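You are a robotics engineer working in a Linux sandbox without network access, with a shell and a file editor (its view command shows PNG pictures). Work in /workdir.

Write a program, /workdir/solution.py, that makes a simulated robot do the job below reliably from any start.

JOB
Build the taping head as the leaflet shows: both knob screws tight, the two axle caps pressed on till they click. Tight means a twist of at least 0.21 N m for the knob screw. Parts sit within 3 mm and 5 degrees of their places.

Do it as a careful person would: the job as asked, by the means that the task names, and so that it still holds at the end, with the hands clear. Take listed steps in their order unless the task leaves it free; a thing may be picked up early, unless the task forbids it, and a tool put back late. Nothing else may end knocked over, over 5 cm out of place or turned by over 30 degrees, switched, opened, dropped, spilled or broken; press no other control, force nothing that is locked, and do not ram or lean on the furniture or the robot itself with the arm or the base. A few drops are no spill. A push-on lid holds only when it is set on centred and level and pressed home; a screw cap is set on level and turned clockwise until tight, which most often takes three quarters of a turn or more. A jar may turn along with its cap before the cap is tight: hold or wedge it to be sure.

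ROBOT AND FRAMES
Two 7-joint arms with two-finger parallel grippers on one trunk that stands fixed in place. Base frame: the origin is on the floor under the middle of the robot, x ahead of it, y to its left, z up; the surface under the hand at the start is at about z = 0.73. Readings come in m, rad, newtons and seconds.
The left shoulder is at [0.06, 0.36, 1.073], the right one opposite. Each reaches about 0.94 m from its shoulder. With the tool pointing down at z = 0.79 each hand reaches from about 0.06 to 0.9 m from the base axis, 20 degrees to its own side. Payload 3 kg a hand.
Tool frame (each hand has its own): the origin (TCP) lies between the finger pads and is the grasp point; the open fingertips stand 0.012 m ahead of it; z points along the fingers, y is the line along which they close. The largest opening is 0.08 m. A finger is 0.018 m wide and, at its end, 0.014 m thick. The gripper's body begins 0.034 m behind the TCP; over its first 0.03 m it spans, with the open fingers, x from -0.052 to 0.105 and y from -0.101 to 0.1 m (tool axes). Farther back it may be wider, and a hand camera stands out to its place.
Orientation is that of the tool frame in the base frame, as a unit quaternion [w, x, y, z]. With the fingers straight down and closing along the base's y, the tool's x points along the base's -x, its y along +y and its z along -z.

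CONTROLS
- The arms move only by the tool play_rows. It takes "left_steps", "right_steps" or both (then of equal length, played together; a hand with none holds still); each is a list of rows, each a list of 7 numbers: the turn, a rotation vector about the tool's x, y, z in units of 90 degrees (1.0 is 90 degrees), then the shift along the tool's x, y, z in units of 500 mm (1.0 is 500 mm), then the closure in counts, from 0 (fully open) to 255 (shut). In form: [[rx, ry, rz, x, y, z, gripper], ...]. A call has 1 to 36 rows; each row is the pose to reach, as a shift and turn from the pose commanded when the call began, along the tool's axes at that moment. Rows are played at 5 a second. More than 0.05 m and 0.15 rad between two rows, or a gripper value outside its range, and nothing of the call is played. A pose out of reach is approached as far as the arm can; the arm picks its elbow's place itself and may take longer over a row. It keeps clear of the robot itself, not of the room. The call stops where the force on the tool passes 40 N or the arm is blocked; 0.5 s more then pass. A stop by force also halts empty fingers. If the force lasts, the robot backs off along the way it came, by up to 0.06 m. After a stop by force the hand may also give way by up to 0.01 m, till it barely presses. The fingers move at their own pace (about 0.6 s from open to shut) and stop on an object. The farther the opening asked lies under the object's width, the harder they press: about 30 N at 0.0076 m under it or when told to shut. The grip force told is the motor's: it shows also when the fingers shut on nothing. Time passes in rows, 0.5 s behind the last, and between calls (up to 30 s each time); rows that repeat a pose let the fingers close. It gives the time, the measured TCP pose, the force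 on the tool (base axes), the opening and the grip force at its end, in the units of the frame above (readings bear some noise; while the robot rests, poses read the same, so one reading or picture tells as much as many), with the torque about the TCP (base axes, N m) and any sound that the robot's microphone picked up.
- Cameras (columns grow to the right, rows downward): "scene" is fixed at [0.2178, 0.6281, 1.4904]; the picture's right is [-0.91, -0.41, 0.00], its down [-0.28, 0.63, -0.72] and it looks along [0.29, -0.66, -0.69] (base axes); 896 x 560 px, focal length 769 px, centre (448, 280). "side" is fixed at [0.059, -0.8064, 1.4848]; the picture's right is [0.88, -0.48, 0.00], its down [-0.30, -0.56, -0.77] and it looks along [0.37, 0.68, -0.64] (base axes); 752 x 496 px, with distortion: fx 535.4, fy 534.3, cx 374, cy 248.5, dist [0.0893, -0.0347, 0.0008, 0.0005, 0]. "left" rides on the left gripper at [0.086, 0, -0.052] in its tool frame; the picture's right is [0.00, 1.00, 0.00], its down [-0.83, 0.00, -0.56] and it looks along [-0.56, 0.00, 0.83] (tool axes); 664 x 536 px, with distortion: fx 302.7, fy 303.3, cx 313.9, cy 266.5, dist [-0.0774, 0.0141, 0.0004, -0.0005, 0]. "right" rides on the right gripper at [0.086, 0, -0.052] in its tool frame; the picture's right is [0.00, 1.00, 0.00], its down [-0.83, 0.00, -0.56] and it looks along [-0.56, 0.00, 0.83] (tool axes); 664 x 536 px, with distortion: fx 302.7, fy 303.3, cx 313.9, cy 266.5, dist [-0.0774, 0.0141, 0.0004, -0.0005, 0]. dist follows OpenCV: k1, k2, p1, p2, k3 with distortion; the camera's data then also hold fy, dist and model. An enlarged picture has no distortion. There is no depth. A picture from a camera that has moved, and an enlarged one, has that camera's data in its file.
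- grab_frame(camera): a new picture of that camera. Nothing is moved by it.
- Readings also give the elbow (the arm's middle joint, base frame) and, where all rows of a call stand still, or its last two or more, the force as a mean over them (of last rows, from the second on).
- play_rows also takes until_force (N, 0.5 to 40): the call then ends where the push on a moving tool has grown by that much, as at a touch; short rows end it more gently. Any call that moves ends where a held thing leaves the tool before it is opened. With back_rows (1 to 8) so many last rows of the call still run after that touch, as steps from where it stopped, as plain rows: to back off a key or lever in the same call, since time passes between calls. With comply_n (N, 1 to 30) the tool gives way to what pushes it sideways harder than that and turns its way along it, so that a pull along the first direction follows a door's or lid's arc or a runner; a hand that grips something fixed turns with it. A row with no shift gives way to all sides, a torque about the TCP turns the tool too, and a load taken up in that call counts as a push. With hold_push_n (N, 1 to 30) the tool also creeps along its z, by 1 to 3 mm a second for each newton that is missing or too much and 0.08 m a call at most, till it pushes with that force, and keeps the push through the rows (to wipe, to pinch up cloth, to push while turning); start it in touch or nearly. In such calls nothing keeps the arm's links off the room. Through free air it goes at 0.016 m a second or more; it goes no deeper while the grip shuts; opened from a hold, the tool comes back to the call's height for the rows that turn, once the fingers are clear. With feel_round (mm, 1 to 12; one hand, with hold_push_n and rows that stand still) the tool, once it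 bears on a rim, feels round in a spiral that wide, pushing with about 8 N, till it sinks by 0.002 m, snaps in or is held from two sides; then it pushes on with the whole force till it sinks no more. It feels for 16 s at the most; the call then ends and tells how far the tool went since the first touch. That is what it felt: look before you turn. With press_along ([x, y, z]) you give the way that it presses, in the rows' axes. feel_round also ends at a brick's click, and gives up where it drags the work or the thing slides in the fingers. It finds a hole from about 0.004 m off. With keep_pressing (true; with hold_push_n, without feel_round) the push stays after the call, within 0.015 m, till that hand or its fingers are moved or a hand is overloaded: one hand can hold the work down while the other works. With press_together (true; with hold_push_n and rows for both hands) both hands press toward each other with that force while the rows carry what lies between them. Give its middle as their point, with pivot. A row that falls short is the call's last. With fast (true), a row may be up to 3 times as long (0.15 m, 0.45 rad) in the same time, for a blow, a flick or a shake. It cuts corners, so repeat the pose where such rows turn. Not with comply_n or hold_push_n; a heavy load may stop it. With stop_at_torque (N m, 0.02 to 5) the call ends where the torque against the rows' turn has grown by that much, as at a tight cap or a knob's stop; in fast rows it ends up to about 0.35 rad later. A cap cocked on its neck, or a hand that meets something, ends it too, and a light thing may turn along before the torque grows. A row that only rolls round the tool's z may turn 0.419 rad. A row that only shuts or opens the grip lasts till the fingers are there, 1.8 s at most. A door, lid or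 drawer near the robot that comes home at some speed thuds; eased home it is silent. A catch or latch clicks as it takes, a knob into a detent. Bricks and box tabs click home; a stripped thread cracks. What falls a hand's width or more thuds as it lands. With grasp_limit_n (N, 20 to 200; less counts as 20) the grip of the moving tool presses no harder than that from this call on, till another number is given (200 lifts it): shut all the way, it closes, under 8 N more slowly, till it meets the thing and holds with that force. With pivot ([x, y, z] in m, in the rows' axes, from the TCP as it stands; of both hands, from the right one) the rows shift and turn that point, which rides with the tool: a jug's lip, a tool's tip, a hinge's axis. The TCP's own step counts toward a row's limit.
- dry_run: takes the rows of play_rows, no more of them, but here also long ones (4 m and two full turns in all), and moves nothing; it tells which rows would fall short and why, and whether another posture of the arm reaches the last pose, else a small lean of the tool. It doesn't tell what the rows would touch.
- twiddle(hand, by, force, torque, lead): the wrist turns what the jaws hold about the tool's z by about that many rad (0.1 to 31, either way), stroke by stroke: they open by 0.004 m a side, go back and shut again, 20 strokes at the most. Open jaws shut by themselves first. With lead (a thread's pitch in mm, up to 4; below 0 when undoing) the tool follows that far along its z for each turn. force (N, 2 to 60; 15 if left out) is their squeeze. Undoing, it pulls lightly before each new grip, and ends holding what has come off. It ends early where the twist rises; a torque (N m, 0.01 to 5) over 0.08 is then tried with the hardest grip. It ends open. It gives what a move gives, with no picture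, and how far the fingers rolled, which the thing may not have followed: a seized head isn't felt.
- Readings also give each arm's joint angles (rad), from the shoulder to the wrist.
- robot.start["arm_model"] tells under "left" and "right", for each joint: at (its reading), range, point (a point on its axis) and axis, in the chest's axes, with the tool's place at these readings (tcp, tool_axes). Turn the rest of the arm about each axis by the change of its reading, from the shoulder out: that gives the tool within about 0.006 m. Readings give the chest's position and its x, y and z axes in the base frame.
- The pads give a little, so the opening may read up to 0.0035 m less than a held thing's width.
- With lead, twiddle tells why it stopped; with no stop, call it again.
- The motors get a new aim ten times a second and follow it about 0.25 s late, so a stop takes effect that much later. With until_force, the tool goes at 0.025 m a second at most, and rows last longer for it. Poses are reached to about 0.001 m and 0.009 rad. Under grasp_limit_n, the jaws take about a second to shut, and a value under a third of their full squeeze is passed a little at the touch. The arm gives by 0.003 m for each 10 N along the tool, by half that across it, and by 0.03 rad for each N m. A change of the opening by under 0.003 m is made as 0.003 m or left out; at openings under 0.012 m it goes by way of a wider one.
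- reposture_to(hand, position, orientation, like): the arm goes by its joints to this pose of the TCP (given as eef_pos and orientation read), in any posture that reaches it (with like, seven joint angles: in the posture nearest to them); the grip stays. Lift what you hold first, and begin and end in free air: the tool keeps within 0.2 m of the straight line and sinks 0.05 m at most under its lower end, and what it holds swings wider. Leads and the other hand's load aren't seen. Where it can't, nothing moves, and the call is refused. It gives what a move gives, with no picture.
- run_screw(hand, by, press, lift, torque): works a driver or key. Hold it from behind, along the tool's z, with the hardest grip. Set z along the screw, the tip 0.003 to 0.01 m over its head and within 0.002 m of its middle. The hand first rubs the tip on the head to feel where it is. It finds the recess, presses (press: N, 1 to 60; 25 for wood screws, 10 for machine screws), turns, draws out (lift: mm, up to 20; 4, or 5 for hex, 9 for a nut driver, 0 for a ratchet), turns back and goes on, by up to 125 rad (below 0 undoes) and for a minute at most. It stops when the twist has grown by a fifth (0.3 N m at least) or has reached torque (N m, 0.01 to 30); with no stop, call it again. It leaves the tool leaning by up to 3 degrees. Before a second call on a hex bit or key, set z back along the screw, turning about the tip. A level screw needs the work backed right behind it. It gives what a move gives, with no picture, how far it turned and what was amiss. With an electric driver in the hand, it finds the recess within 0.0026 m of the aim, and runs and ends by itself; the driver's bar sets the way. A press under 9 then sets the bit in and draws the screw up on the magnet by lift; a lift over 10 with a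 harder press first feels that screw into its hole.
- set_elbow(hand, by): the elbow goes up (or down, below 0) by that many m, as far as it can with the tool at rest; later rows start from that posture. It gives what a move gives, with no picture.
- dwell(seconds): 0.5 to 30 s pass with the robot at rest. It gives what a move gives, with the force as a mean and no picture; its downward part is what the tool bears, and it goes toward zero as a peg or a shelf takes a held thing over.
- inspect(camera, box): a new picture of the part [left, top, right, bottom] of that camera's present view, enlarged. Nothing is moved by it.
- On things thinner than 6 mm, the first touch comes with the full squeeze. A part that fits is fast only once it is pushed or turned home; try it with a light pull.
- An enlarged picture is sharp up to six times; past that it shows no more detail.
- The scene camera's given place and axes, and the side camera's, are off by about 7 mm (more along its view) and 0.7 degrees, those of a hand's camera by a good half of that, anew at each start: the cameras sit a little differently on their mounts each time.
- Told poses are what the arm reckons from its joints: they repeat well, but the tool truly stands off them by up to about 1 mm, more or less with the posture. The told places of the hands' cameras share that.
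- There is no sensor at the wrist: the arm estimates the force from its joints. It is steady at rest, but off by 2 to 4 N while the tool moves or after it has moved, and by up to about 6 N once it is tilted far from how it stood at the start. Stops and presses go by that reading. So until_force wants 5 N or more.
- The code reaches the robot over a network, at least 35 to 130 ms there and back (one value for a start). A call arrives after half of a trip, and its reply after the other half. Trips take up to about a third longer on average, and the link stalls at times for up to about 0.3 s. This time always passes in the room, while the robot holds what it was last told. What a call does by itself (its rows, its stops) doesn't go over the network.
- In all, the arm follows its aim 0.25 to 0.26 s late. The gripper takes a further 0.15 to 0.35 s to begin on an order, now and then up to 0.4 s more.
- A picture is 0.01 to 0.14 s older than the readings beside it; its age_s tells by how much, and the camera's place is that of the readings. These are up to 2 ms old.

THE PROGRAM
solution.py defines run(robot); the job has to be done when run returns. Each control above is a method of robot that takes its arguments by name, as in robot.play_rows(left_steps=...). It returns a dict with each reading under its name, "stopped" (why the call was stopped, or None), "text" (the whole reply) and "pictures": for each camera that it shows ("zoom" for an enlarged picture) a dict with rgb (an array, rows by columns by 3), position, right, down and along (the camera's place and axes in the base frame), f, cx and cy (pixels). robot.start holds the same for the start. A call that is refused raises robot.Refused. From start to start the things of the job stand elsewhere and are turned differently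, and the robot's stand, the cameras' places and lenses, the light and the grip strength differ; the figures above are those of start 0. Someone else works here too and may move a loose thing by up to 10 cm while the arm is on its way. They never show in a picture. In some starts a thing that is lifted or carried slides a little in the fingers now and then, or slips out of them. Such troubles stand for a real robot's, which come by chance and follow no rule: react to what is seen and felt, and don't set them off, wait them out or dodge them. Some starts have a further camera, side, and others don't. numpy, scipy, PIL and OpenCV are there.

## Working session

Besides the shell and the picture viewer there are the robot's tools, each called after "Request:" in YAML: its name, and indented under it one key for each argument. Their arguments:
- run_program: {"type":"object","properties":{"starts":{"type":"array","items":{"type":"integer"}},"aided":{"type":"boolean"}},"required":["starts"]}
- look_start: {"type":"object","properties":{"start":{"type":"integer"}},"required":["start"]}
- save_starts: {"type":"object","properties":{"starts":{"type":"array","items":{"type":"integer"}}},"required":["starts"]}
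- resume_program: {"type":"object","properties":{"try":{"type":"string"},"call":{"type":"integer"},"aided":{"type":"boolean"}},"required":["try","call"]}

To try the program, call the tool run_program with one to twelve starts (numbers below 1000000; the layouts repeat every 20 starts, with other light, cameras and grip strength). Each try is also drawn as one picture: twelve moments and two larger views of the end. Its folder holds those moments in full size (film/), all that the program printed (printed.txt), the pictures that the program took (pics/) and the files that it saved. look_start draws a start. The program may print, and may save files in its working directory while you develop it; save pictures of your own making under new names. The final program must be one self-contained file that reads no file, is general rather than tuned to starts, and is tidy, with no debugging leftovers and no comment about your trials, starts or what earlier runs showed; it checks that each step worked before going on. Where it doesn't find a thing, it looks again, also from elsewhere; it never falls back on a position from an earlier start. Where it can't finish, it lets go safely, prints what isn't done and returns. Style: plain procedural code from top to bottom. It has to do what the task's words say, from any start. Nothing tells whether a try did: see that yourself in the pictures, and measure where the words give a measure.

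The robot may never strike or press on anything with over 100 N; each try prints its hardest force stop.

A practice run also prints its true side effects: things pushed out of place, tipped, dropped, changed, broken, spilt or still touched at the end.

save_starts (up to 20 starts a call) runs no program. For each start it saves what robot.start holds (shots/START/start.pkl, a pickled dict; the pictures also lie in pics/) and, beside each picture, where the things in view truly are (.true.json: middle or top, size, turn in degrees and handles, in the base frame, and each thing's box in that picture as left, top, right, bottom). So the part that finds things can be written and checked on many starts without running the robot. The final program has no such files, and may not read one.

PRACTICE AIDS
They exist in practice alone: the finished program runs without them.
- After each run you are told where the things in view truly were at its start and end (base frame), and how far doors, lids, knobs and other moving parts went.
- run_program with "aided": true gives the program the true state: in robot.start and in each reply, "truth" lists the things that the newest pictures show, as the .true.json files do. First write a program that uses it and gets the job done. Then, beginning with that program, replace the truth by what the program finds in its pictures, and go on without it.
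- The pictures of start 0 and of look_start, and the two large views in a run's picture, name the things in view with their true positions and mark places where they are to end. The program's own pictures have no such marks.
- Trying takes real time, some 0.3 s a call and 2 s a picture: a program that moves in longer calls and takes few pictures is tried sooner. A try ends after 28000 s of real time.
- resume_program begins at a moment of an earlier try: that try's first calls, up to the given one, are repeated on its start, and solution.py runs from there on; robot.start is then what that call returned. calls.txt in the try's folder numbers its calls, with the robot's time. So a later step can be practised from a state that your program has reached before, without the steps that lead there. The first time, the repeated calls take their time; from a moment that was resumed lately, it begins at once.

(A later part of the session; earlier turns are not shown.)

```bash
cd /workdir; cat src/10_base.py; cat src/30_motion.py
```

```text
"""Builds the taping head of the leaflet.

The parts are found and measured by fitting edge models to the pictures of the
hand cameras. Every part is looked at before it is taken, again in the fingers
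over its seat, and once more after it has been let go.
Poses are 4 x 4 matrices in metres; the models are written in millimetres.
"""
import itertools
import re

import cv2
import numpy as np
from scipy.optimize import least_squares
from scipy.spatial import cKDTree
from scipy.spatial.transform import Rotation

MM = 0.001
DEG = np.pi / 180
TABLE_Z = 0.73
HANDS = ("left", "right")
UP = np.array([0.0, 0.0, 1.0])


# ---------------------------------------------------------------- geometry

def pose(position=(0, 0, 0), rotation=np.eye(3)):
    T = np.eye(4)
    T[:3, :3] = rotation
    T[:3, 3] = position
    return T


def turn(axes, angles):
    return Rotation.from_euler(axes, angles).as_matrix()


def twist(x):
    return pose(x[:3], Rotation.from_rotvec(x[3:]).as_matrix())


def untwist(T):
    return np.r_[T[:3, 3], Rotation.from_matrix(T[:3, :3]).as_rotvec()]


def inv(T):
    return pose(-T[:3, :3].T @ T[:3, 3], T[:3, :3].T)


def carry(T, points):
    return np.asarray(points, float) @ T[:3, :3].T + T[:3, 3]


def raised(T, height):
    return pose(height * UP) @ T


def norm(a):
    return np.linalg.norm(a, axis=-1)


def unit(a):
    return a / np.maximum(norm(a), 1e-12)[..., None]


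def wrap(angle):
    return (angle + np.pi) % (2 * np.pi) - np.pi


def heading(vector):
    return np.arctan2(vector[..., 1], vector[..., 0])


def lean(T):
    """Angle between the z axis of a pose and the vertical, up or down."""
    return np.arccos(np.minimum(1.0, np.abs(T[..., 2, 2])))


def pointing(yaw, tilt=0.0):
    """Tool rotation with the fingers down; a positive tilt lifts the camera."""
    return turn("ZY", [yaw, np.pi + tilt])


# ------------------------------------------------------------------ models
# A piece is (edges, planes). A row of edges holds a point, the edge's
# direction, the normals of the two faces that meet there, and its type.

SMOOTH, CREASE, BORE = 0, 1, 2


def circle(radius, z, at=(0, 0), sides=32):
    a = np.arange(sides) * 2 * np.pi / sides
    return np.c_[at[0] + radius * np.cos(a), at[1] + radius * np.sin(a), np.full(sides, z)]


def rounded(length, width, radius, z, at=(0, 0), steps=4):
    corners = []
    for k, (sx, sy) in enumerate([(1, 1), (-1, 1), (-1, -1), (1, -1)]):
        a = np.linspace(k, k + 1, steps) * np.pi / 2
        corners.append(np.c_[at[0] + sx * (length / 2 - radius) + radius * np.cos(a),
                             at[1] + sy * (width / 2 - radius) + radius * np.sin(a), np.full(steps, z)])
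    return np.vstack(corners)


def edge_points(a, b, face_a, face_b, step):
    a, b, face_a, face_b = (q.reshape(-1, 3) for q in (a, b, face_a, face_b))
    counts = np.maximum(1, np.round(norm(b - a) / step)).astype(int)
    i = np.repeat(np.arange(len(a)), counts)
    along = np.concatenate([(np.arange(n) + 0.5) / n for n in counts])[:, None]
    kind = np.where((face_a * face_b).sum(1) < np.cos(40 * DEG), CREASE, SMOOTH)
    return np.c_[a[i] + along * (b - a)[i], unit(b - a)[i], face_a[i], face_b[i], kind[i]]


def solid(rings, step=3.0):
    """Convex body through level rings of points, from bottom to top."""
    rings = np.array(rings, float)
    following = np.roll(rings, -1, 1)
    sides = unit(np.cross(following[:-1] - rings[:-1], rings[1:] - rings[:-1]))
    lid = np.broadcast_to(UP, sides[:1].shape)
    faces = np.concatenate([-lid, sides, lid])
    edges = np.vstack([edge_points(rings, following, faces[:-1], faces[1:], step),
                       edge_points(rings[:-1], rings[1:], np.roll(sides, 1, 1), sides, step)])
    offsets = np.r_[(sides * rings[:-1]).sum(2).ravel(), -rings[0, 0, 2], rings[-1, 0, 2]]
    return edges, np.c_[np.vstack([sides.reshape(-1, 3), -UP, UP]), offsets]


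def lathe(profile, at=(0, 0), sides=32, step=3.0):
    return solid([circle(r, z, at, sides) for r, z in profile], step)


def slab(length, width, radius, bottom, top, at=(0, 0), step=4.0):
    return solid([rounded(length, width, radius, z, at) for z in (bottom, top)], step)


def bore(radius, z, at=(0, 0), facing=1):
    points = circle(radius, z, at, 20)
    normal = np.broadcast_to(facing * UP, points.shape)
    along = unit(np.cross(UP, points - [*at, z]))
    return np.c_[points, along, normal, normal, np.full(len(points), BORE)], None


def tube(radius, height, hole):
    profile = [(radius - 0.8, 0), (radius, 0.8), (radius, height - 0.8), (radius - 0.8, height)]
    return [lathe(profile), bore(hole, height - 1.5), bore(hole, 1.5, facing=-1)]


def skin(edges, planes):
    """Points all over a piece: its edges, and a grid on its top face."""
    low, high = edges[:, :3].min(0), edges[:, :3].max(0)
    x, y = np.meshgrid(np.arange(low[0], high[0], 8.0), np.arange(low[1], high[1], 8.0))
    grid = np.c_[x.ravel(), y.ravel(), np.full(x.size, high[2])]
    grid = grid[(grid @ planes[:, :3].T <= planes[:, 3] + 0.01).all(1)]
    points = np.vstack([edges[:, :3], grid])
    return points[np.unique(np.round(points / 4), axis=0, return_index=True)[1]]


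def bounded(edges, planes, points):
    low, high = edges[:, :3].min(0), edges[:, :3].max(0)
    return {"edges": edges, "planes": planes, "skin": points, "middle": (low + high) / 2,
            "radius": norm(edges[:, :3] - (low + high) / 2).max(), "height": high[2], "box": np.array([[low, high]])}


def model(*pieces):
    edges = np.vstack([e for e, _ in pieces])
    edges[:, :3] *= MM
    bodies = [(e, p) for e, p in pieces if p is not None]
    return bounded(edges, [p * [1, 1, 1, MM] for _, p in bodies], np.vstack([skin(e, p) for e, p in bodies]) * MM)


def joined(base, part, shift):
    """One model of two, with the second one shifted. The room under it, out of reach from above, counts as filled."""
    edges = part["edges"] + np.r_[shift, np.zeros(10)]
    planes = [np.c_[p[:, :3], p[:, 3] + p[:, :3] @ shift] for p in part["planes"]]
    foot = part["skin"][part["skin"][:, 2] < MM] + shift
    skirt = [foot - depth * UP for depth in np.arange(0.012, shift[2] - 0.01, 0.012)]
    return bounded(np.vstack([base["edges"], edges]), base["planes"] + planes,
                   np.vstack([base["skin"], part["skin"] + shift, *skirt]))


GUIDE_PINS = [(-88, 42), (-12, 44), (-56, -6)]
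CHUTE_PINS = [(-20, -46), (16, -46)]
PRESS_PIN = (44, 10)
WIPER_PIN = (92, -38)
PINS = GUIDE_PINS + CHUTE_PINS + [PRESS_PIN, WIPER_PIN]
POSTS = [(-98, -48), (98, 48)]
BLOCK_HOLES = [(-32, 0), (32, 0)]
HANDLE = (-10, -2)
DECK, POST_TOP, PIN_TOP, PLATE_TOP, BLOCK_TOP = 12, 79.5, 95, 85, 30
SHANK = 12
CHUTE_OUTLINE = [(-29, -9), (29, -9)] + [(x, 12 - 9.6 * (x / 29) ** 2) for x in np.linspace(29, -29, 9)]

MODELS = {
    "frame": model(slab(230, 130, 12, 4, DECK),
                   *[lathe([(4, DECK), (4, PIN_TOP - 1.6), (2.4, PIN_TOP)], p, 16, 6) for p in PINS],
                   *[lathe([(7, DECK), (7, POST_TOP)], p, 24, 6) for p in POSTS]),
    "plate": model(slab(230, 130, 12, 0, 5), slab(44, 16, 3, 5, 30, HANDLE, 3),
                   *[bore(4.9, 5, p) for p in PINS + POSTS]),
    "block": model(slab(108, 44, 4, 0, BLOCK_TOP), *[bore(4.7, BLOCK_TOP - 1, p) for p in BLOCK_HOLES]),
    "easel": model(slab(293, 412, 1, -12, 0, step=8)),
    "guide": model(*tube(12, 66, 4.4)),
    "wiper": model(*tube(17, 66, 4.4)),
    "press": model(*tube(24, 57, 8.4)),
    "sleeve": model(*tube(11, 68, 7.45)),
    "lower bush": model(lathe([(14.2, 0), (15, 0.8), (15, 4.2), (14.2, 5)]),
                        lathe([(7.9, 5), (7.9, 17.2), (7.1, 18)]), bore(4.4, 16.8), bore(4.4, 1.2, facing=-1)),
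    "upper bush": model(lathe([(14.2, 13), (15, 13.8), (15, 17.2), (14.2, 18)]),
                        lathe([(7.1, 0), (7.9, 0.8), (7.9, 13)]), bore(4.4, 16.8), bore(4.4, 1.2, facing=-1)),
    "chute": model(solid([np.c_[CHUTE_OUTLINE, np.full(11, z)] for z in (0, 66)]),
                   *[bore(4.45, z, (x, 0), f) for x in (-18, 18) for z, f in ((64.7, 1), (1.3, -1))]),
    "screw": model(lathe([(3.6, 0), (3.6, SHANK)], sides=16, step=2), lathe([(8, SHANK), (8, 21.5)], step=2),
                   lathe([(12.3, 21.5), (13.8, 23), (13.8, 33.5), (12.3, 35)], step=2)),
    "cap": model(lathe([(9, 0), (9, 13), (6, 16)], step=2), bore(4.3, 1, facing=-1)),
}

NAMES = {"head": "head frame", "plate": "cover plate", "block": "screw block", "guide": "guide roller",
         "wiper": "wiper roller", "press": "press roller", "sleeve": "spacer sleeve", "chute": "tape chute",
         "lower bush": "lower flanged bush", "upper bush": "upper flanged bush", "screw": "knob screw",
         "cap": "axle cap", "easel": "leaflet"}

# Boxes that enclose the hand, in its tool frame: low corner, high corner.
HAND_BOXES = [((-21, -102, -128), (21, 102, -34)),
              ((-53, -18, -82), (-21, 18, -42)),
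              ((73, -16, -84), (108, 16, -47)),
              ((21, -8, -100), (80, 8, -64)),
              ((-46, -46, -160), (46, 46, -95)),
              ((-56, -56, -290), (56, 56, -150))]
FINGER_BOXES = [((-9, 0, -10), (9, 15, 12)), ((-10, 3, -18), (10, 21, -10)), ((-11, 8, -34), (11, 27, -18))]


def hand_boxes(opening):
    """Low and high corners of the six finger boxes and of the hand's other boxes."""
    finger = np.array(FINGER_BOXES) * MM + [0, opening / 2, 0]
    return np.concatenate([finger, np.sort(finger * [1, -1, 1], axis=1), np.array(HAND_BOXES) * MM])


# ------------------------------------------------------------------- state

ARMS = {}      # per hand: tool pose, opening, camera mount, what it holds and how
THINGS = []    # per thing: kind and pose; a fitted part becomes a piece of the head
SOUNDS = []    # what the microphone has picked up
MISSES = []    # hands and tool poses at which the arm has fallen short or a grasp has failed
TABLE = {}     # the area of the table that things may be put down on


class Trouble(Exception):
    """The job cannot go on."""


def things(kind):
    return [thing for thing in THINGS if thing["kind"] == kind]


def without(*left_out):
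    return [thing for thing in THINGS if not any(thing is other for other in left_out)]


def head():
    return things("head")[0]


def is_covered():
    """Whether the plate, whose handle stands over the pins, is on the head."""
    return bool(MODELS["head"]["height"] > (PIN_TOP + 10) * MM)


def follow():
    """Lets held things follow the hand."""
    for arm in ARMS.values():
        if arm["held"]:
            arm["held"]["T"] = arm["tool"] @ inv(arm["grip"])


def skin_of(thing):
    return carry(thing["T"], MODELS[thing["kind"]]["skin"])


def middle(thing):
    return carry(thing["T"], MODELS[thing["kind"]]["middle"])


def tilt_of(T):
    """Degrees by which a thing is tipped from standing upright."""
    return np.arccos(np.clip(T[2, 2], -1, 1)) / DEG


def upright(T):
    return tilt_of(T) < 20


# ------------------------------------------------------------------ motion

SHOULDER = {"left": np.array([0.06, 0.36, 1.073]), "right": np.array([0.06, -0.36, 1.073])}
SIDE = {"left": 1, "right": -1}
OTHER = {"left": "right", "right": "left"}
PARKED = {hand: pose([0.34, SIDE[hand] * 0.66, 1.04], pointing(0)) for hand in HANDS}
FULL_OPENING = 0.08
CLEAR_Z = TABLE_Z + 0.13
# Balls that fill the forearm: share of the way from the wrist to the elbow, offset along the wrist's axis, radius.
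FOREARM = np.array([(0, 0, 0.06), (0, 0.08, 0.06), (0.18, 0.085, 0.04), (0.35, 0.07, 0.04), (0.55, 0, 0.06)])
CORNERS = np.array(list(itertools.product((0, 1), repeat=3)))


def read_arms(reply):
    for hand, arm in ARMS.items():
        w, x, y, z = reply[hand + "_orientation"]
        arm["told"] = pose(reply[hand + "_eef_pos"], Rotation.from_quat([x, y, z, w]).as_matrix())
        arm["tool"] = arm["told"] @ arm["trim"]
        arm["opening"] = reply[hand + "_finger_gap"]
        arm["elbow"], arm["roll"] = np.array(reply[hand + "_elbow"]), reply[hand + "_joint angles"][6]
    SOUNDS.extend(re.findall(r"heard: (.*)", reply.get("text", "")))
    follow()
    return reply


def set_up(robot):
    for state in (ARMS, THINGS, SOUNDS, MISSES):
        state.clear()
    MODELS["head"] = MODELS["frame"]
    for hand in HANDS:
        picture = robot.start["pictures"][hand]
        ARMS[hand] = {"closure": 0, "mount": CAMERA_ON_TOOL, "held": None, "trim": np.eye(4),
                      "K": intrinsics(picture), "dist": np.asarray(picture.get("dist", np.zeros(5)), float),
                      "size": np.array(picture["rgb"].shape[1::-1])}
    read_arms(robot.start)


def mid_yaw(hand, position):
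    """Yaw of the tool at which the wrist stands in the middle of its range."""
    return heading(position - SHOULDER[hand]) - SIDE[hand] * 45 * DEG


def yaw_of(hand, T):
    """The tool's yaw, counted the way that the wrist can turn."""
    centre = mid_yaw(hand, T[..., :3, 3])
    return centre + wrap(heading(T[..., :2, 1]) - np.pi / 2 - centre)


def wrist(hand, T):
    """Where the forearm ends with the tool at T: behind the tool, and off its axis toward the shoulder."""
    axis = T[..., :3, 2]
    out = T[..., :3, 3] - 0.207 * axis - SHOULDER[hand]
    return SHOULDER[hand] + out - 0.088 * unit(out - (out * axis).sum(-1, keepdims=True) * axis)


def distance_to(thing, points):
    """How far the points are from the box that encloses a thing."""
    (low, high), local = MODELS[thing["kind"]]["box"][0], carry(inv(thing["T"]), points)
    return norm(local - np.clip(local, low, high))


def forearm_room(hand, T):
    """How far the wrist and the forearm stay from the easel, which is tall enough to meet them in any posture."""
    end, room = wrist(hand, T), np.inf
    for easel, (back, girth) in itertools.product(things("easel"), ((0, 0.15), (0.15, 0.09))):
        room = np.minimum(room, distance_to(easel, end + back * unit(SHOULDER[hand] - end)) - girth)
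    return room


def boxes_round(opening, kind, grip):
    """The boxes that enclose a hand and a thing in it."""
    load = carry(inv(grip), MODELS[kind]["skin"])
    return np.concatenate([hand_boxes(opening), [[load.min(0), load.max(0)]]])


def boxes_of(hand):
    """The boxes that enclose the hand as it is, with what it holds."""
    arm = ARMS[hand]
    return boxes_round(arm["opening"], arm["held"]["kind"], arm["grip"]) if arm["held"] else hand_boxes(arm["opening"])


def lowest(T, boxes):
    corners = (boxes[:, :1] + CORNERS * (boxes[:, 1:] - boxes[:, :1])).reshape(-1, 3)
    return (T[..., 2, :3] @ corners.T).min(-1) + T[..., 2, 3]


def aloft(T, boxes, level=CLEAR_Z):
    """The pose over T at which all the boxes are above the level."""
    return raised(T, max(0, level - lowest(T, boxes)))


def obstacles(some):
    """Points on these things; the easel, which is less well known, is made larger."""
    points = [np.zeros((0, 3))]
    for thing in some:
        if thing["kind"] == "easel":
            points.append(carry(thing["T"], MODELS["easel"]["skin"] * [1.06, 1.08, 1] + [0, 0, 0.015]))
        else:
            points.append(skin_of(thing))
    return np.vstack(points)


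def forearm_gap(hand, T):
    """How far wrist and forearm, in their present posture, would stay from everything with the tool shifted to T."""
    arm = ARMS[hand]
    axes = arm["tool"] @ pose([0, 0, -0.207], turn("z", SIDE[hand] * arm["roll"]))
    end, aside = carry(axes, [0.088, 0, 0]), -SIDE[hand] * axes[:3, 1]
    centres = end + FOREARM[:, :1] * (arm["elbow"] - end) + FOREARM[:, 1:2] * aside + (T - arm["tool"])[:3, 3]
    nearest = cKDTree(obstacles(without(arm["held"]))).query(centres)[0]
    return (np.minimum(nearest, centres[:, 2] - TABLE_Z) - FOREARM[:, 2]).min()


def clearance(T, boxes, points, enough=0.02):
    """Distance between boxes in the frame T and the nearest of the points."""
    local = carry(inv(T), points)
    local = local[((local > boxes.min((0, 1)) - enough) & (local < boxes.max((0, 1)) + enough)).all(1)]
    outside = np.maximum(np.maximum(boxes[:, :1] - local, local - boxes[:, 1:]), 0)
    return norm(outside).min(initial=enough)


def between(A, B, step=0.03, angle=0.11):
    """Poses along the straight way from A to B, without A."""
    x = untwist(inv(A) @ B)
    n = int(max(norm(x[:3]) / step, norm(x[3:]) / angle)) + 1
    return [A @ twist(x * (i + 1) / n) for i in range(n)]


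def swing(hand, A, B):
    """Poses from A to B that turn the wrist within its range and keep off the shoulder."""
    yaws = yaw_of(hand, A), yaw_of(hand, B)
    plain = [pose(rotation=turn("z", -yaw) @ T[:3, :3]) for yaw, T in zip(yaws, (A, B))]
    nod = untwist(inv(plain[0]) @ plain[1])
    radii = [norm((T[:3, 3] - SHOULDER[hand])[:2]) for T in (A, B)]
    n = int(max(norm(B[:3, 3] - A[:3, 3]) / 0.035, np.hypot(yaws[1] - yaws[0], norm(nod)) / 0.105)) + 1
    poses = []
    for t in np.arange(1, n + 1) / n:
        position = (1 - t) * A[:3, 3] + t * B[:3, 3]
        out = (position - SHOULDER[hand])[:2]
        least = min(0.38, (1 - t) * radii[0] + t * radii[1])
        position[:2] += unit(out) * max(0, least - norm(out))
        poses.append(pose(position, turn("z", (1 - t) * yaws[0] + t * yaws[1])) @ plain[0] @ twist(t * nod))
    return poses


def rows_for(hand, poses):
    """Rows for these poses; a turn runs on past the half circle."""
    back, rows, last = inv(ARMS[hand]["tool"]), [], np.zeros(3)
    for T in poses:
        x = untwist(back @ T)
        last = min(x[3:], x[3:] - 2 * np.pi * unit(x[3:]), key=lambda turned: norm(turned - last))
        rows.append([*map(float, last / (np.pi / 2)), *map(float, x[:3] / 0.5), ARMS[hand]["closure"]])
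    return rows


def in_reach(robot, hand, stops):
    """Whether the arm can follow a way through these poses."""
    poses = []
    for A, B in zip([ARMS[hand]["tool"]] + stops, stops):
        poses += swing(hand, A, B)[::-6][::-1]
    try:
        return "every row is in reach" in robot.dry_run(**{hand + "_steps": rows_for(hand, poses)})["text"]
    except robot.Refused:
        return False


def off_by(hand, T):
    """How far the tool is from a pose; a radian counts as 0.15 m."""
    x = untwist(inv(T) @ ARMS[hand]["tool"])
    return max(norm(x[:3]), 0.15 * norm(x[3:]))


def holds(hand):
    """Whether the thing that was taken still keeps the jaws apart."""
    arm = ARMS[hand]
    return bool(arm["held"]) and arm["opening"] > 0.005


def note_miss(hand, T):
    """Remembers a pose that the arm did not get to, unless it stopped because its load slipped out."""
    if holds(hand) or not ARMS[hand]["held"]:
        MISSES.append((hand, T))


def fell_short(reply):
    return "out of reach" in reply["text"]


def is_blocked(reply):
    return "blocked" in (reply["stopped"] or "")


def play(robot, hand, poses, rest=0, **options):
    """Moves the hand through the poses, until it is stopped or falls short. Gives the last reply."""
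    calls, first = [[]], ARMS[hand]["tool"]
    for T in [T for A, B in zip([first] + poses, poses) for T in between(A, B, 0.045)]:
        if len(calls[-1]) == 32 or norm(untwist(inv(first) @ T)[3:]) > 2.4:
            first = calls[-1][-1]
            calls.append([])
        calls[-1].append(T)
    calls[-1] += [calls[-1][-1]] * rest
    for call in calls:
        reply = read_arms(robot.play_rows(**{hand + "_steps": rows_for(hand, call)}, **options))
        if reply["stopped"] or off_by(hand, call[-1]) > 0.007:
            break
    if "left the tool" in (reply["stopped"] or ""):
        read_arms(robot.dwell(seconds=1))  # the jaws are still closing on nothing
    if is_blocked(reply) or (fell_short(reply) and off_by(hand, poses[-1]) > 0.003):
        note_miss(hand, poses[-1])
    return reply


def move(robot, hand, T, rest=0):
    """A short, straight move through free air."""
    return play(robot, hand, between(ARMS[hand]["tool"], T, 0.02), rest)


def feel(robot, hand, T, force=10, rest=0):
    """A slow, straight move that ends at a touch."""
    return play(robot, hand, between(ARMS[hand]["tool"], T, 0.003, 0.03), rest, until_force=force)


def set_jaws(robot, hand, opening, **options):
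    ARMS[hand]["closure"] = int(round(255 * (1 - np.clip(opening / FULL_OPENING, 0, 1))))
    return play(robot, hand, [ARMS[hand]["tool"]], **options)


def travel(robot, hand, target):
    """Takes the hand up, over everything, and down to the target. Tells whether it got there."""
    start, boxes = ARMS[hand]["tool"], boxes_of(hand)
    points = obstacles(without(ARMS[hand]["held"]))
    for level in CLEAR_Z + np.arange(0, 0.25, 0.04):
        up, over = aloft(start, boxes, level), aloft(target, boxes, level)
        way = swing(hand, up, over)
        if all(clearance(T, boxes, points) > 0.012 and forearm_room(hand, T) > 0 for T in way[:-1]):
            break
    if not in_reach(robot, hand, [up, over, target]):
        note_miss(hand, target)
        return False
    climb = between(start, up) + [up] if up[2, 3] > start[2, 3] else []
    sink = [over] + between(over, target) if over[2, 3] > target[2, 3] else []
    if play(robot, hand, climb + way + sink, rest=3)["stopped"] and off_by(hand, target) > 0.007:
        note_miss(hand, target)
        move(robot, hand, raised(ARMS[hand]["tool"], 0.03))
    return off_by(hand, target) < 0.007


def hover(robot, hand, T):
    """Takes the hand to over T. Tells whether the arm has room to go down there; the elbow is raised if that helps."""
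    if travel(robot, hand, aloft(T, boxes_of(hand))):
        if forearm_gap(hand, T) < 0.04:
            read_arms(robot.set_elbow(hand=hand, by=0.3))
        if forearm_gap(hand, T) > 0.005:
            return True
    note_miss(hand, T)
    return False


def is_parked(hand):
    return off_by(hand, PARKED[hand]) < 0.03


def park(robot, hand):
    if not is_parked(hand) and not travel(robot, hand, PARKED[hand]):
        move(robot, hand, aloft(ARMS[hand]["tool"], boxes_of(hand), CLEAR_Z + 0.14))
        read_arms(robot.reposture_to(hand=hand, position=PARKED[hand][:3, 3].tolist(), orientation=[0, 0, 1, 0]))


def make_room(robot, hand):
    """Takes the other hand out of this one's way."""
    park(robot, OTHER[hand])
```

```bash
cd /workdir; cat src/60_handle.py; sed -n 1,70p src/40_plan.py
```

```text
# ---------------------------------------------------------------- handling

def rise(robot, hand):
    """Lifts the hand straight up; an arm too folded or too stretched for that takes it up at a slant."""
    start = ARMS[hand]["tool"]
    top = aloft(start, boxes_of(hand))
    if fell_short(play(robot, hand, between(start, top, 0.012), rest=3)) and off_by(hand, top) > 0.01:
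        out = (start[:3, 3] - SHOULDER[hand]) * [1, 1, 0]
        move(robot, hand, pose(0.05 * np.sign(0.5 - norm(out)) * unit(out)) @ top, rest=3)


def let_go(robot, hand):
    """Opens the jaws and lifts the hand clear."""
    arm = ARMS[hand]
    opening = arm["opening"]
    if arm["held"]:
        opening = max(opening, opening_for(arm["held"]["kind"], arm["grip"]))
    arm["held"] = None
    set_jaws(robot, hand, opening)
    rise(robot, hand)


def grasp(robot, hand, thing, grip):
    """Lowers the open jaws round a thing and shuts them. Tells whether they hold it."""
    arm = ARMS[hand]
    move(robot, hand, aloft(thing["T"] @ grip, boxes_of(hand), skin_of(thing)[:, 2].max() + 0.006), rest=1)
    feel(robot, hand, thing["T"] @ grip, rest=1)
    if off_by(hand, thing["T"] @ grip) > 0.003:
        return False
    grip = inv(thing["T"]) @ arm["tool"]
    set_jaws(robot, hand, 0)
    centre = carry(inv(grip), np.array(HOLDS[thing["kind"]][0]) * MM)
    arm["held"], arm["grip"] = thing, grip @ pose([0, centre[1], 0])
    excess = arm["opening"] + JAW_PLAY - opening_for(thing["kind"], arm["grip"])
    return holds(hand) and excess < 0.007 and (excess > -0.007 or not upright(thing["T"]))


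def take(robot, hand, thing, grip):
    """Takes a thing by the planned grip and lifts it. Tells whether it is in the hand."""
    tool = thing["T"] @ grip
    set_jaws(robot, hand, opening_for(thing["kind"], grip))
    if not hover(robot, hand, tool):
        return False
    lost = gone([look(robot, hand)], middle(thing), 0.25)
    if not lost and is_there(robot, hand, thing):
        over = aloft(thing["T"] @ grip, boxes_of(hand), skin_of(thing)[:, 2].max() + 0.01)
        stopped = move(robot, hand, over, rest=3)["stopped"]
        view = look(robot, hand, skin_of(thing))
        in_place = measure_thing(view, thing, 2) or not shows(view, thing)
        if in_place and not stopped and grasp(robot, hand, thing, grip):
            rise(robot, hand)
            if holds(hand):
                return True
        let_go(robot, hand)
    look_for(robot, lost or [thing])
    if thing.get("sure") and not lost:
        MISSES.append((hand, tool))
    return False


def best_seat(robot, hand, base, seats):
    """The seat, turned as suits the arm, at which the held thing can be put down."""
    arm = ARMS[hand]
    make_room(robot, hand)
    points = obstacles(without(arm["held"]))
    choices = rated(arm["held"]["kind"], [base @ seat for seat in seats], arm["grip"], points)[hand] if seats else []
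    for _ in range(12):
        if not choices:
            break
        if in_reach(robot, hand, visit(arm["held"]["kind"], choices[0][1], arm["grip"])):
            return inv(base) @ choices[0][1]
        choices = unlike(choices)
    return None


def sight(robot, hand, seat, grip):
    """Measures the head with the empty hand from where the plate, which hides it, is to be put on."""
    if travel(robot, hand, raised(head()["T"] @ seat @ grip, 0.07)) and is_there(robot, hand, head()):
        move(robot, hand, raised(head()["T"] @ seat @ grip, 0.05), rest=3)
        if is_there(robot, hand, head()):
            return True
    look_for(robot, [head()])
    return False


def line_up(robot, hand, host, seat):
    """Brings the held thing to just over its seat, measuring both on the way. Gives the goal, or None.

    A host that does not show from here is looked at with the other hand, which then does for the next try.
    """
    arm, thing = ARMS[hand], ARMS[hand]["held"]
    goal = host["T"] @ seat if host else seat
    if not hover(robot, hand, goal @ arm["grip"]):
        return None
    mouth = TABLE_Z + MM * {"head": PIN_TOP, "block": BLOCK_TOP, None: 6}[host and host["kind"]]
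    just_seen = host and host.pop("sure", False)
    for margin in (0.009, 0.004):
        if not holds(hand):
            return None
        measure_grip(robot, hand)
        if host and thing["kind"] != "plate":
            if not is_there(robot, hand, host) and not just_seen:
                rise(robot, hand)
                look_for(robot, [host])
                return None
            goal = host["T"] @ seat
        lowest_point = carry(goal, MODELS[thing["kind"]]["skin"])[:, 2].min()
        over = goal @ pose((mouth + margin - lowest_point) * goal[2, :3]) @ arm["grip"]
        if is_blocked(move(robot, hand, over, rest=3)):
            rise(robot, hand)
            return None
    return goal if holds(hand) and off_by(hand, over) < 0.004 else None


def relative(places, host):
    return [inv(host["T"]) @ place for place in places] if host else places


def lower(robot, hand, goal, hole):
    """Lowers the held thing to the goal, feeling round for the hole if it meets a rim. Tells whether it is there."""
    arm, thing = ARMS[hand], ARMS[hand]["held"]
    out_of_reach = fell_short(feel(robot, hand, goal @ arm["grip"], rest=1))
    for attempt in range(3):
        short = thing["T"][2, 3] - goal[2, 3]
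        if not hole or not holds(hand) or out_of_reach or short < 0.003:
            break
        if attempt == 0:
            feel(robot, hand, raised(arm["tool"], -short), 12, rest=1)
        else:
            play(robot, hand, [arm["tool"]], rest=9, hold_push_n=12, feel_round=3,
                 press_along=(-UP @ arm["tool"][:3, :3]).tolist())
    return holds(hand) and thing["T"][2, 3] < goal[2, 3] + (0.003 if hole else 0.015)


def put(robot, hand, host, seats):
    """Brings the held thing to one of the seats, on the host or else on the table. Gives its pose, or None."""
    for _ in range(3):
        seat = best_seat(robot, hand, host["T"] if host else np.eye(4), seats) if holds(hand) else None
        if seat is None:
            break
        goal = line_up(robot, hand, host, seat)
        if goal is None:
            continue
        if lower(robot, hand, goal, bool(host)):
            return goal
        if holds(hand):
            rise(robot, hand)
            if host and ARMS[hand]["held"]["kind"] == "plate":
                look_for(robot, [host])
    return None


def leave(robot, hand, place):
    """Lets the held thing go at its place, or after it has slipped out, and sees where it is."""
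    thing = ARMS[hand]["held"]
    let_go(robot, hand)
    if place is not None:
        thing["T"] = place
    if place is None or abs(tilt_of(place) - as_it_rests(thing)) > 3 or not is_there(robot, hand, thing, 8):
        look_for(robot, [thing])


def set_aside(robot, hand):
    """Puts down what the hand holds, wherever there is room; if the arm can get nowhere, right where it is."""
    thing, place = ARMS[hand]["held"], None
    for block in things("block") if thing["kind"] == "screw" else []:
        place = put(robot, hand, block, relative(block_holes(), block))
    for tilt, *_ in sorted(RESTS[thing["kind"]], key=lambda rest: abs(rest[0] - tilt_of(thing["T"]))):
        if place is None and holds(hand):
            place = put(robot, hand, None, free_places(thing, tilt))
    if place is None and holds(hand):
        feel(robot, hand, raised(ARMS[hand]["tool"], TABLE_Z - skin_of(thing)[:, 2].min()))
    leave(robot, hand, place)


def approach(robot, ways, opening, points):
    """Brings a hand to over the start of the easiest of these ways of the tool. Gives hand and way, or None."""
    boxes = hand_boxes(opening)
    rooms = [max(room_cost(tool, boxes, points) for tool in way) for way in ways]
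    choices = [(room + arm_cost(hand, way).max(), hand, way) for room, way in zip(rooms, ways) for hand in HANDS
               if room < np.inf and lowest(way, boxes).min() > TABLE_Z + MM]
    for _, hand, way in sorted(choices, key=lambda choice: choice[0])[:12]:
        make_room(robot, hand)
        set_jaws(robot, hand, opening)
        above = raised(way[0], 0.02)
        if in_reach(robot, hand, [above, way[0], way[len(way) // 2], way[-1]]) and hover(robot, hand, way[0]):
            move(robot, hand, above, rest=2)
            return hand, way
    return None


def rake(robot, thing):
    """Draws a part that lies where it cannot be taken toward free room, with the shut fingertips on its back.

    Tells whether that could be tried.
    """
    if thing.get("strokes") == 6 or (thing["kind"] == "screw" and upright(thing["T"])):
        return False
    thing["strokes"] = thing.get("strokes", 0) + 1
    body, easel = skin_of(thing), things("easel")[0]
    easel["T"] = easel["T"] @ pose([0, 0, np.clip(carry(inv(easel["T"]), body)[:, 2].min(), -0.015, 0)])
    points = np.vstack([skin_of(other) for other in without(thing)])
    back, nearest = body[body[:, 2] > body[:, 2].max() - 0.002].mean(0), cKDTree(points)
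    tools = [pose(back, pointing(yaw * DEG, -side * tilt * DEG)) @ pose([-side * 0.009, 0, -0.012])
             for side, yaw, tilt in itertools.product((1, -1), range(0, 360, 20), (10, 20, 30, 40))]
    for away in sorted(circle(1, 0, sides=12), key=lambda way: -nearest.query(body + 0.02 * way)[0].min())[:4]:
        stroke = np.array([pose(share * (0.036 * away - 0.008 * UP)) for share in (0, 0.5, 1)])
        plan = approach(robot, [stroke @ tool for tool in tools if tool[:3, 2] @ away < 0.02], 0, points)
        if plan:
            hand, way = plan
            touch = feel(robot, hand, raised(way[0], -0.011), 6)
            if touch["stopped"] and not is_blocked(touch):
                tool = ARMS[hand]["tool"]
                play(robot, hand, between(tool, pose(0.036 * away) @ tool, 0.002), hold_push_n=8,
                     press_along=(-UP @ tool[:3, :3]).tolist())
            rise(robot, hand)
            look_for(robot, [thing])
            return True
    return False


def steer_head(robot, ways, opening):
    """Takes hold of the head, leads it along the easiest of these ways of the tool, and sees where it is then."""
    plan = approach(robot, ways, opening, obstacles(without(head())))
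    if not plan:
        return
    hand, way = plan
    if not feel(robot, hand, way[0], rest=1)["stopped"]:
        set_jaws(robot, hand, 0)
        play(robot, hand, list(way), rest=2)
        set_jaws(robot, hand, opening)
        head()["T"] = way[-1] @ inv(way[0]) @ head()["T"]
    rise(robot, hand)
    if not is_there(robot, hand, head(), 8):
        look_for(robot, [head()])


def tip_frame(robot):
    """Tips the frame by a pin, to each side in turn, so that a part that has fallen in slides off the deck.

    Tells whether that could be tried.
    """
    if not things("head") or is_covered() or any(map(holds, HANDS)) or head().get("tips") == 6:
        return False
    head()["tips"] = head().get("tips", 0) + 1
    pin, side = (CHUTE_PINS[1], 1) if head()["tips"] % 2 else (GUIDE_PINS[1], -1)
    edge = head()["T"] @ pose([0, side * 0.063, 0.002])
    angles = [*range(0, 27, 3), *[27] * 8, *range(24, -1, -3)]
    arc = np.array([edge @ pose(rotation=turn("x", -side * a * DEG)) @ inv(edge) for a in angles])
    holds_on_pin = [pose(np.array([*pin, PIN_TOP - 2]) * MM, pointing(yaw * DEG)) for yaw in (90, -90)]
    steer_head(robot, [arc @ head()["T"] @ hold for hold in holds_on_pin], 0.02)
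    return True


def shift_head(robot, thing):
    """Lifts the head, once a screw holds its plate, a little away from a part that it shuts in.

    Tells whether that could be tried; it is done once at the most.
    """
    if len(things("screw")) == KIT["screw"] or head().get("shifted"):
        return False
    neighbours, beyond = obstacles(without(head())), obstacles(without(head(), thing))
    shifts = [shift for shift in circle(0.028, 0, sides=12)
              if clearance(pose(shift) @ head()["T"], MODELS["head"]["box"], neighbours) > 0.005]
    costs = [cost_to_take(thing, np.vstack([beyond, skin_of(head()) + shift])) for shift in shifts]
    if min(costs, default=np.inf) == np.inf:
        return False
    head()["shifted"] = True
    hop = [(0, 0), (0, 4), (0, 8), (0.3, 8), (0.7, 8), (1, 8), (1, 6), (1, 3), (1, 0)]
    track = np.array([pose(share * shifts[np.argmin(costs)] + height * MM * UP) for share, height in hop])
    holds_on_handle = [pose(np.array([*HANDLE, PLATE_TOP + 20]) * MM, pointing(yaw * DEG)) for yaw in (0, 180)]
    steer_head(robot, [track @ head()["T"] @ hold for hold in holds_on_handle], 0.03)
    return True


# ---------------------------------------------------------------- planning

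# How each kind is held: the point that the pads' ends close on, and the height
# on it that the fingertips have to stay above.
HOLDS = {"guide": ((0, 0, 51), 0), "wiper": ((0, 0, 51), 0), "press": ((0, 0, 44), 0), "sleeve": ((0, 0, 53), 0),
         "chute": ((0, 1.5, 51), 0), "plate": ((0, -2, 15), 8), "lower bush": ((0, 0, 12), 6.5),
         "upper bush": ((0, 0, 16), 10.5), "screw": ((0, 0, 27), 16), "cap": ((0, 0, 8), 2.5)}
JAW_PLAY = 0.012
ROUND = set(HOLDS) - {"chute", "plate"}
# The tilts, and heights over the table, at which a fallen thing may be let go to settle nearer to upright.
TIPPED = {"cap": [(25, 0), (105, 0), (105, 8)], "screw": [(65.5, 0), (100, 0), (100, 8), (110, 4)],
          "lower bush": [(50, 0), (50, 6), (118.5, 0), (125, 8)], "upper bush": [(100, 12)]}
SPINS = np.array([pose(rotation=turn("z", a * DEG)) for a in range(0, 360, 10)])


def opening_for(kind, grip):
    """How far the jaws open to pass round a thing."""
    points = carry(inv(grip), MODELS[kind]["skin"])
    in_the_way = (np.abs(points[:, 0]) < 0.011) & (points[:, 2] < 0.0115)
    return 2 * np.abs(points[in_the_way, 1]).max() + JAW_PLAY


def grips_for(kind, T, askew=False):
    """Tool poses, in a thing's frame, by which it can be taken as it stands or lies."""
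    point, floor = HOLDS[kind]
    depths, rocked = [0.006], np.eye(3)
    if upright(T) or kind == "plate":
        T, yaw, level = np.eye(4), 0.0, floor * MM
        sides = {"chute": (0, 90, 180, 270), "plate": (0, 180)}.get(kind, (0,))
        turns = list(itertools.product(sides, (0, 10, -10, 20, -20, 30, -30, 45, -45)))
        depths += [0.015] * (point[2] > 40)
    else:
        inverted = lean(T) < 20 * DEG
        yaw = heading(T[:3, 1]) - np.pi / 2 if inverted else heading(T[:3, 2])
        level = max(TABLE_Z, carry(T, MODELS[kind]["skin"])[:, 2].min()) + 2 * MM
        turns = list(itertools.product((0, 180), (-50, -45, -35, -30, -25, -15, 0, 15, 25, 30, 35, 45, 50)))
        if askew and not inverted:
            turns += itertools.product([a for a in range(0, 360, 15) if a % 180], (0, -20, 20, 40))
        if kind == "chute" and not inverted:
            rocked = Rotation.from_rotvec(-wrap(4 * heading(T[2])) / 4 * T[:3, 2]).as_matrix()
        elif kind == "cap" and not inverted:
            point = (0, 0, 11)
        elif kind == "lower bush":
            point = (0, 0, 3)
        elif kind == "upper bush" and inverted:
            point, level = (0, 0, 6), level + 4.5 * MM
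    tools = [pose(carry(T, np.array(point) * MM), rocked @ pointing(yaw + a * DEG, tilt * DEG)) @ pose([0, 0, -depth])
             for a, tilt in turns for depth in depths if not tilt or depth == depths[0]]
    grips = [inv(T) @ aloft(tool, hand_boxes(FULL_OPENING)[[0, 3]], level) for tool in tools]
    return [grip for grip in grips if opening_for(kind, grip) < FULL_OPENING]


def room_cost(tool, boxes, points):
    """What it costs to have the hand here: nothing in the clear, endless where it would touch."""
    points = points[norm(points[:, :2] - carry(tool, [0, 0, -0.14])[:2]) < 0.13 + 0.15 * np.sin(lean(tool))]
    room = min(clearance(raised(tool, 0.004), boxes[:6], points), clearance(tool, boxes[6:], points))
    return 0.012 / room - 0.6 if room > 0.003 else np.inf


def arm_cost(hand, tools):
    """What each of these tool poses costs the arm: little when easy, endless when it is out of the question."""
    roll = np.abs(yaw_of(hand, tools) - mid_yaw(hand, tools[:, :3, 3]))
    strain = np.maximum(0, (roll / DEG - 90) / 60)
    lifted = tools.copy()
    lifted[:, 2, 3] = np.maximum(tools[:, 2, 3], CLEAR_Z + 0.03)
    for span in (norm(wrist(hand, T) - SHOULDER[hand]) for T in (tools, lifted)):
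        folded = np.interp(span, (0.11, 0.2, 0.24, 0.3), (1.11, 1.0, 0.35, 0))
        strain = np.max([strain, folded, (span - 0.62) / 0.085], axis=0)
```

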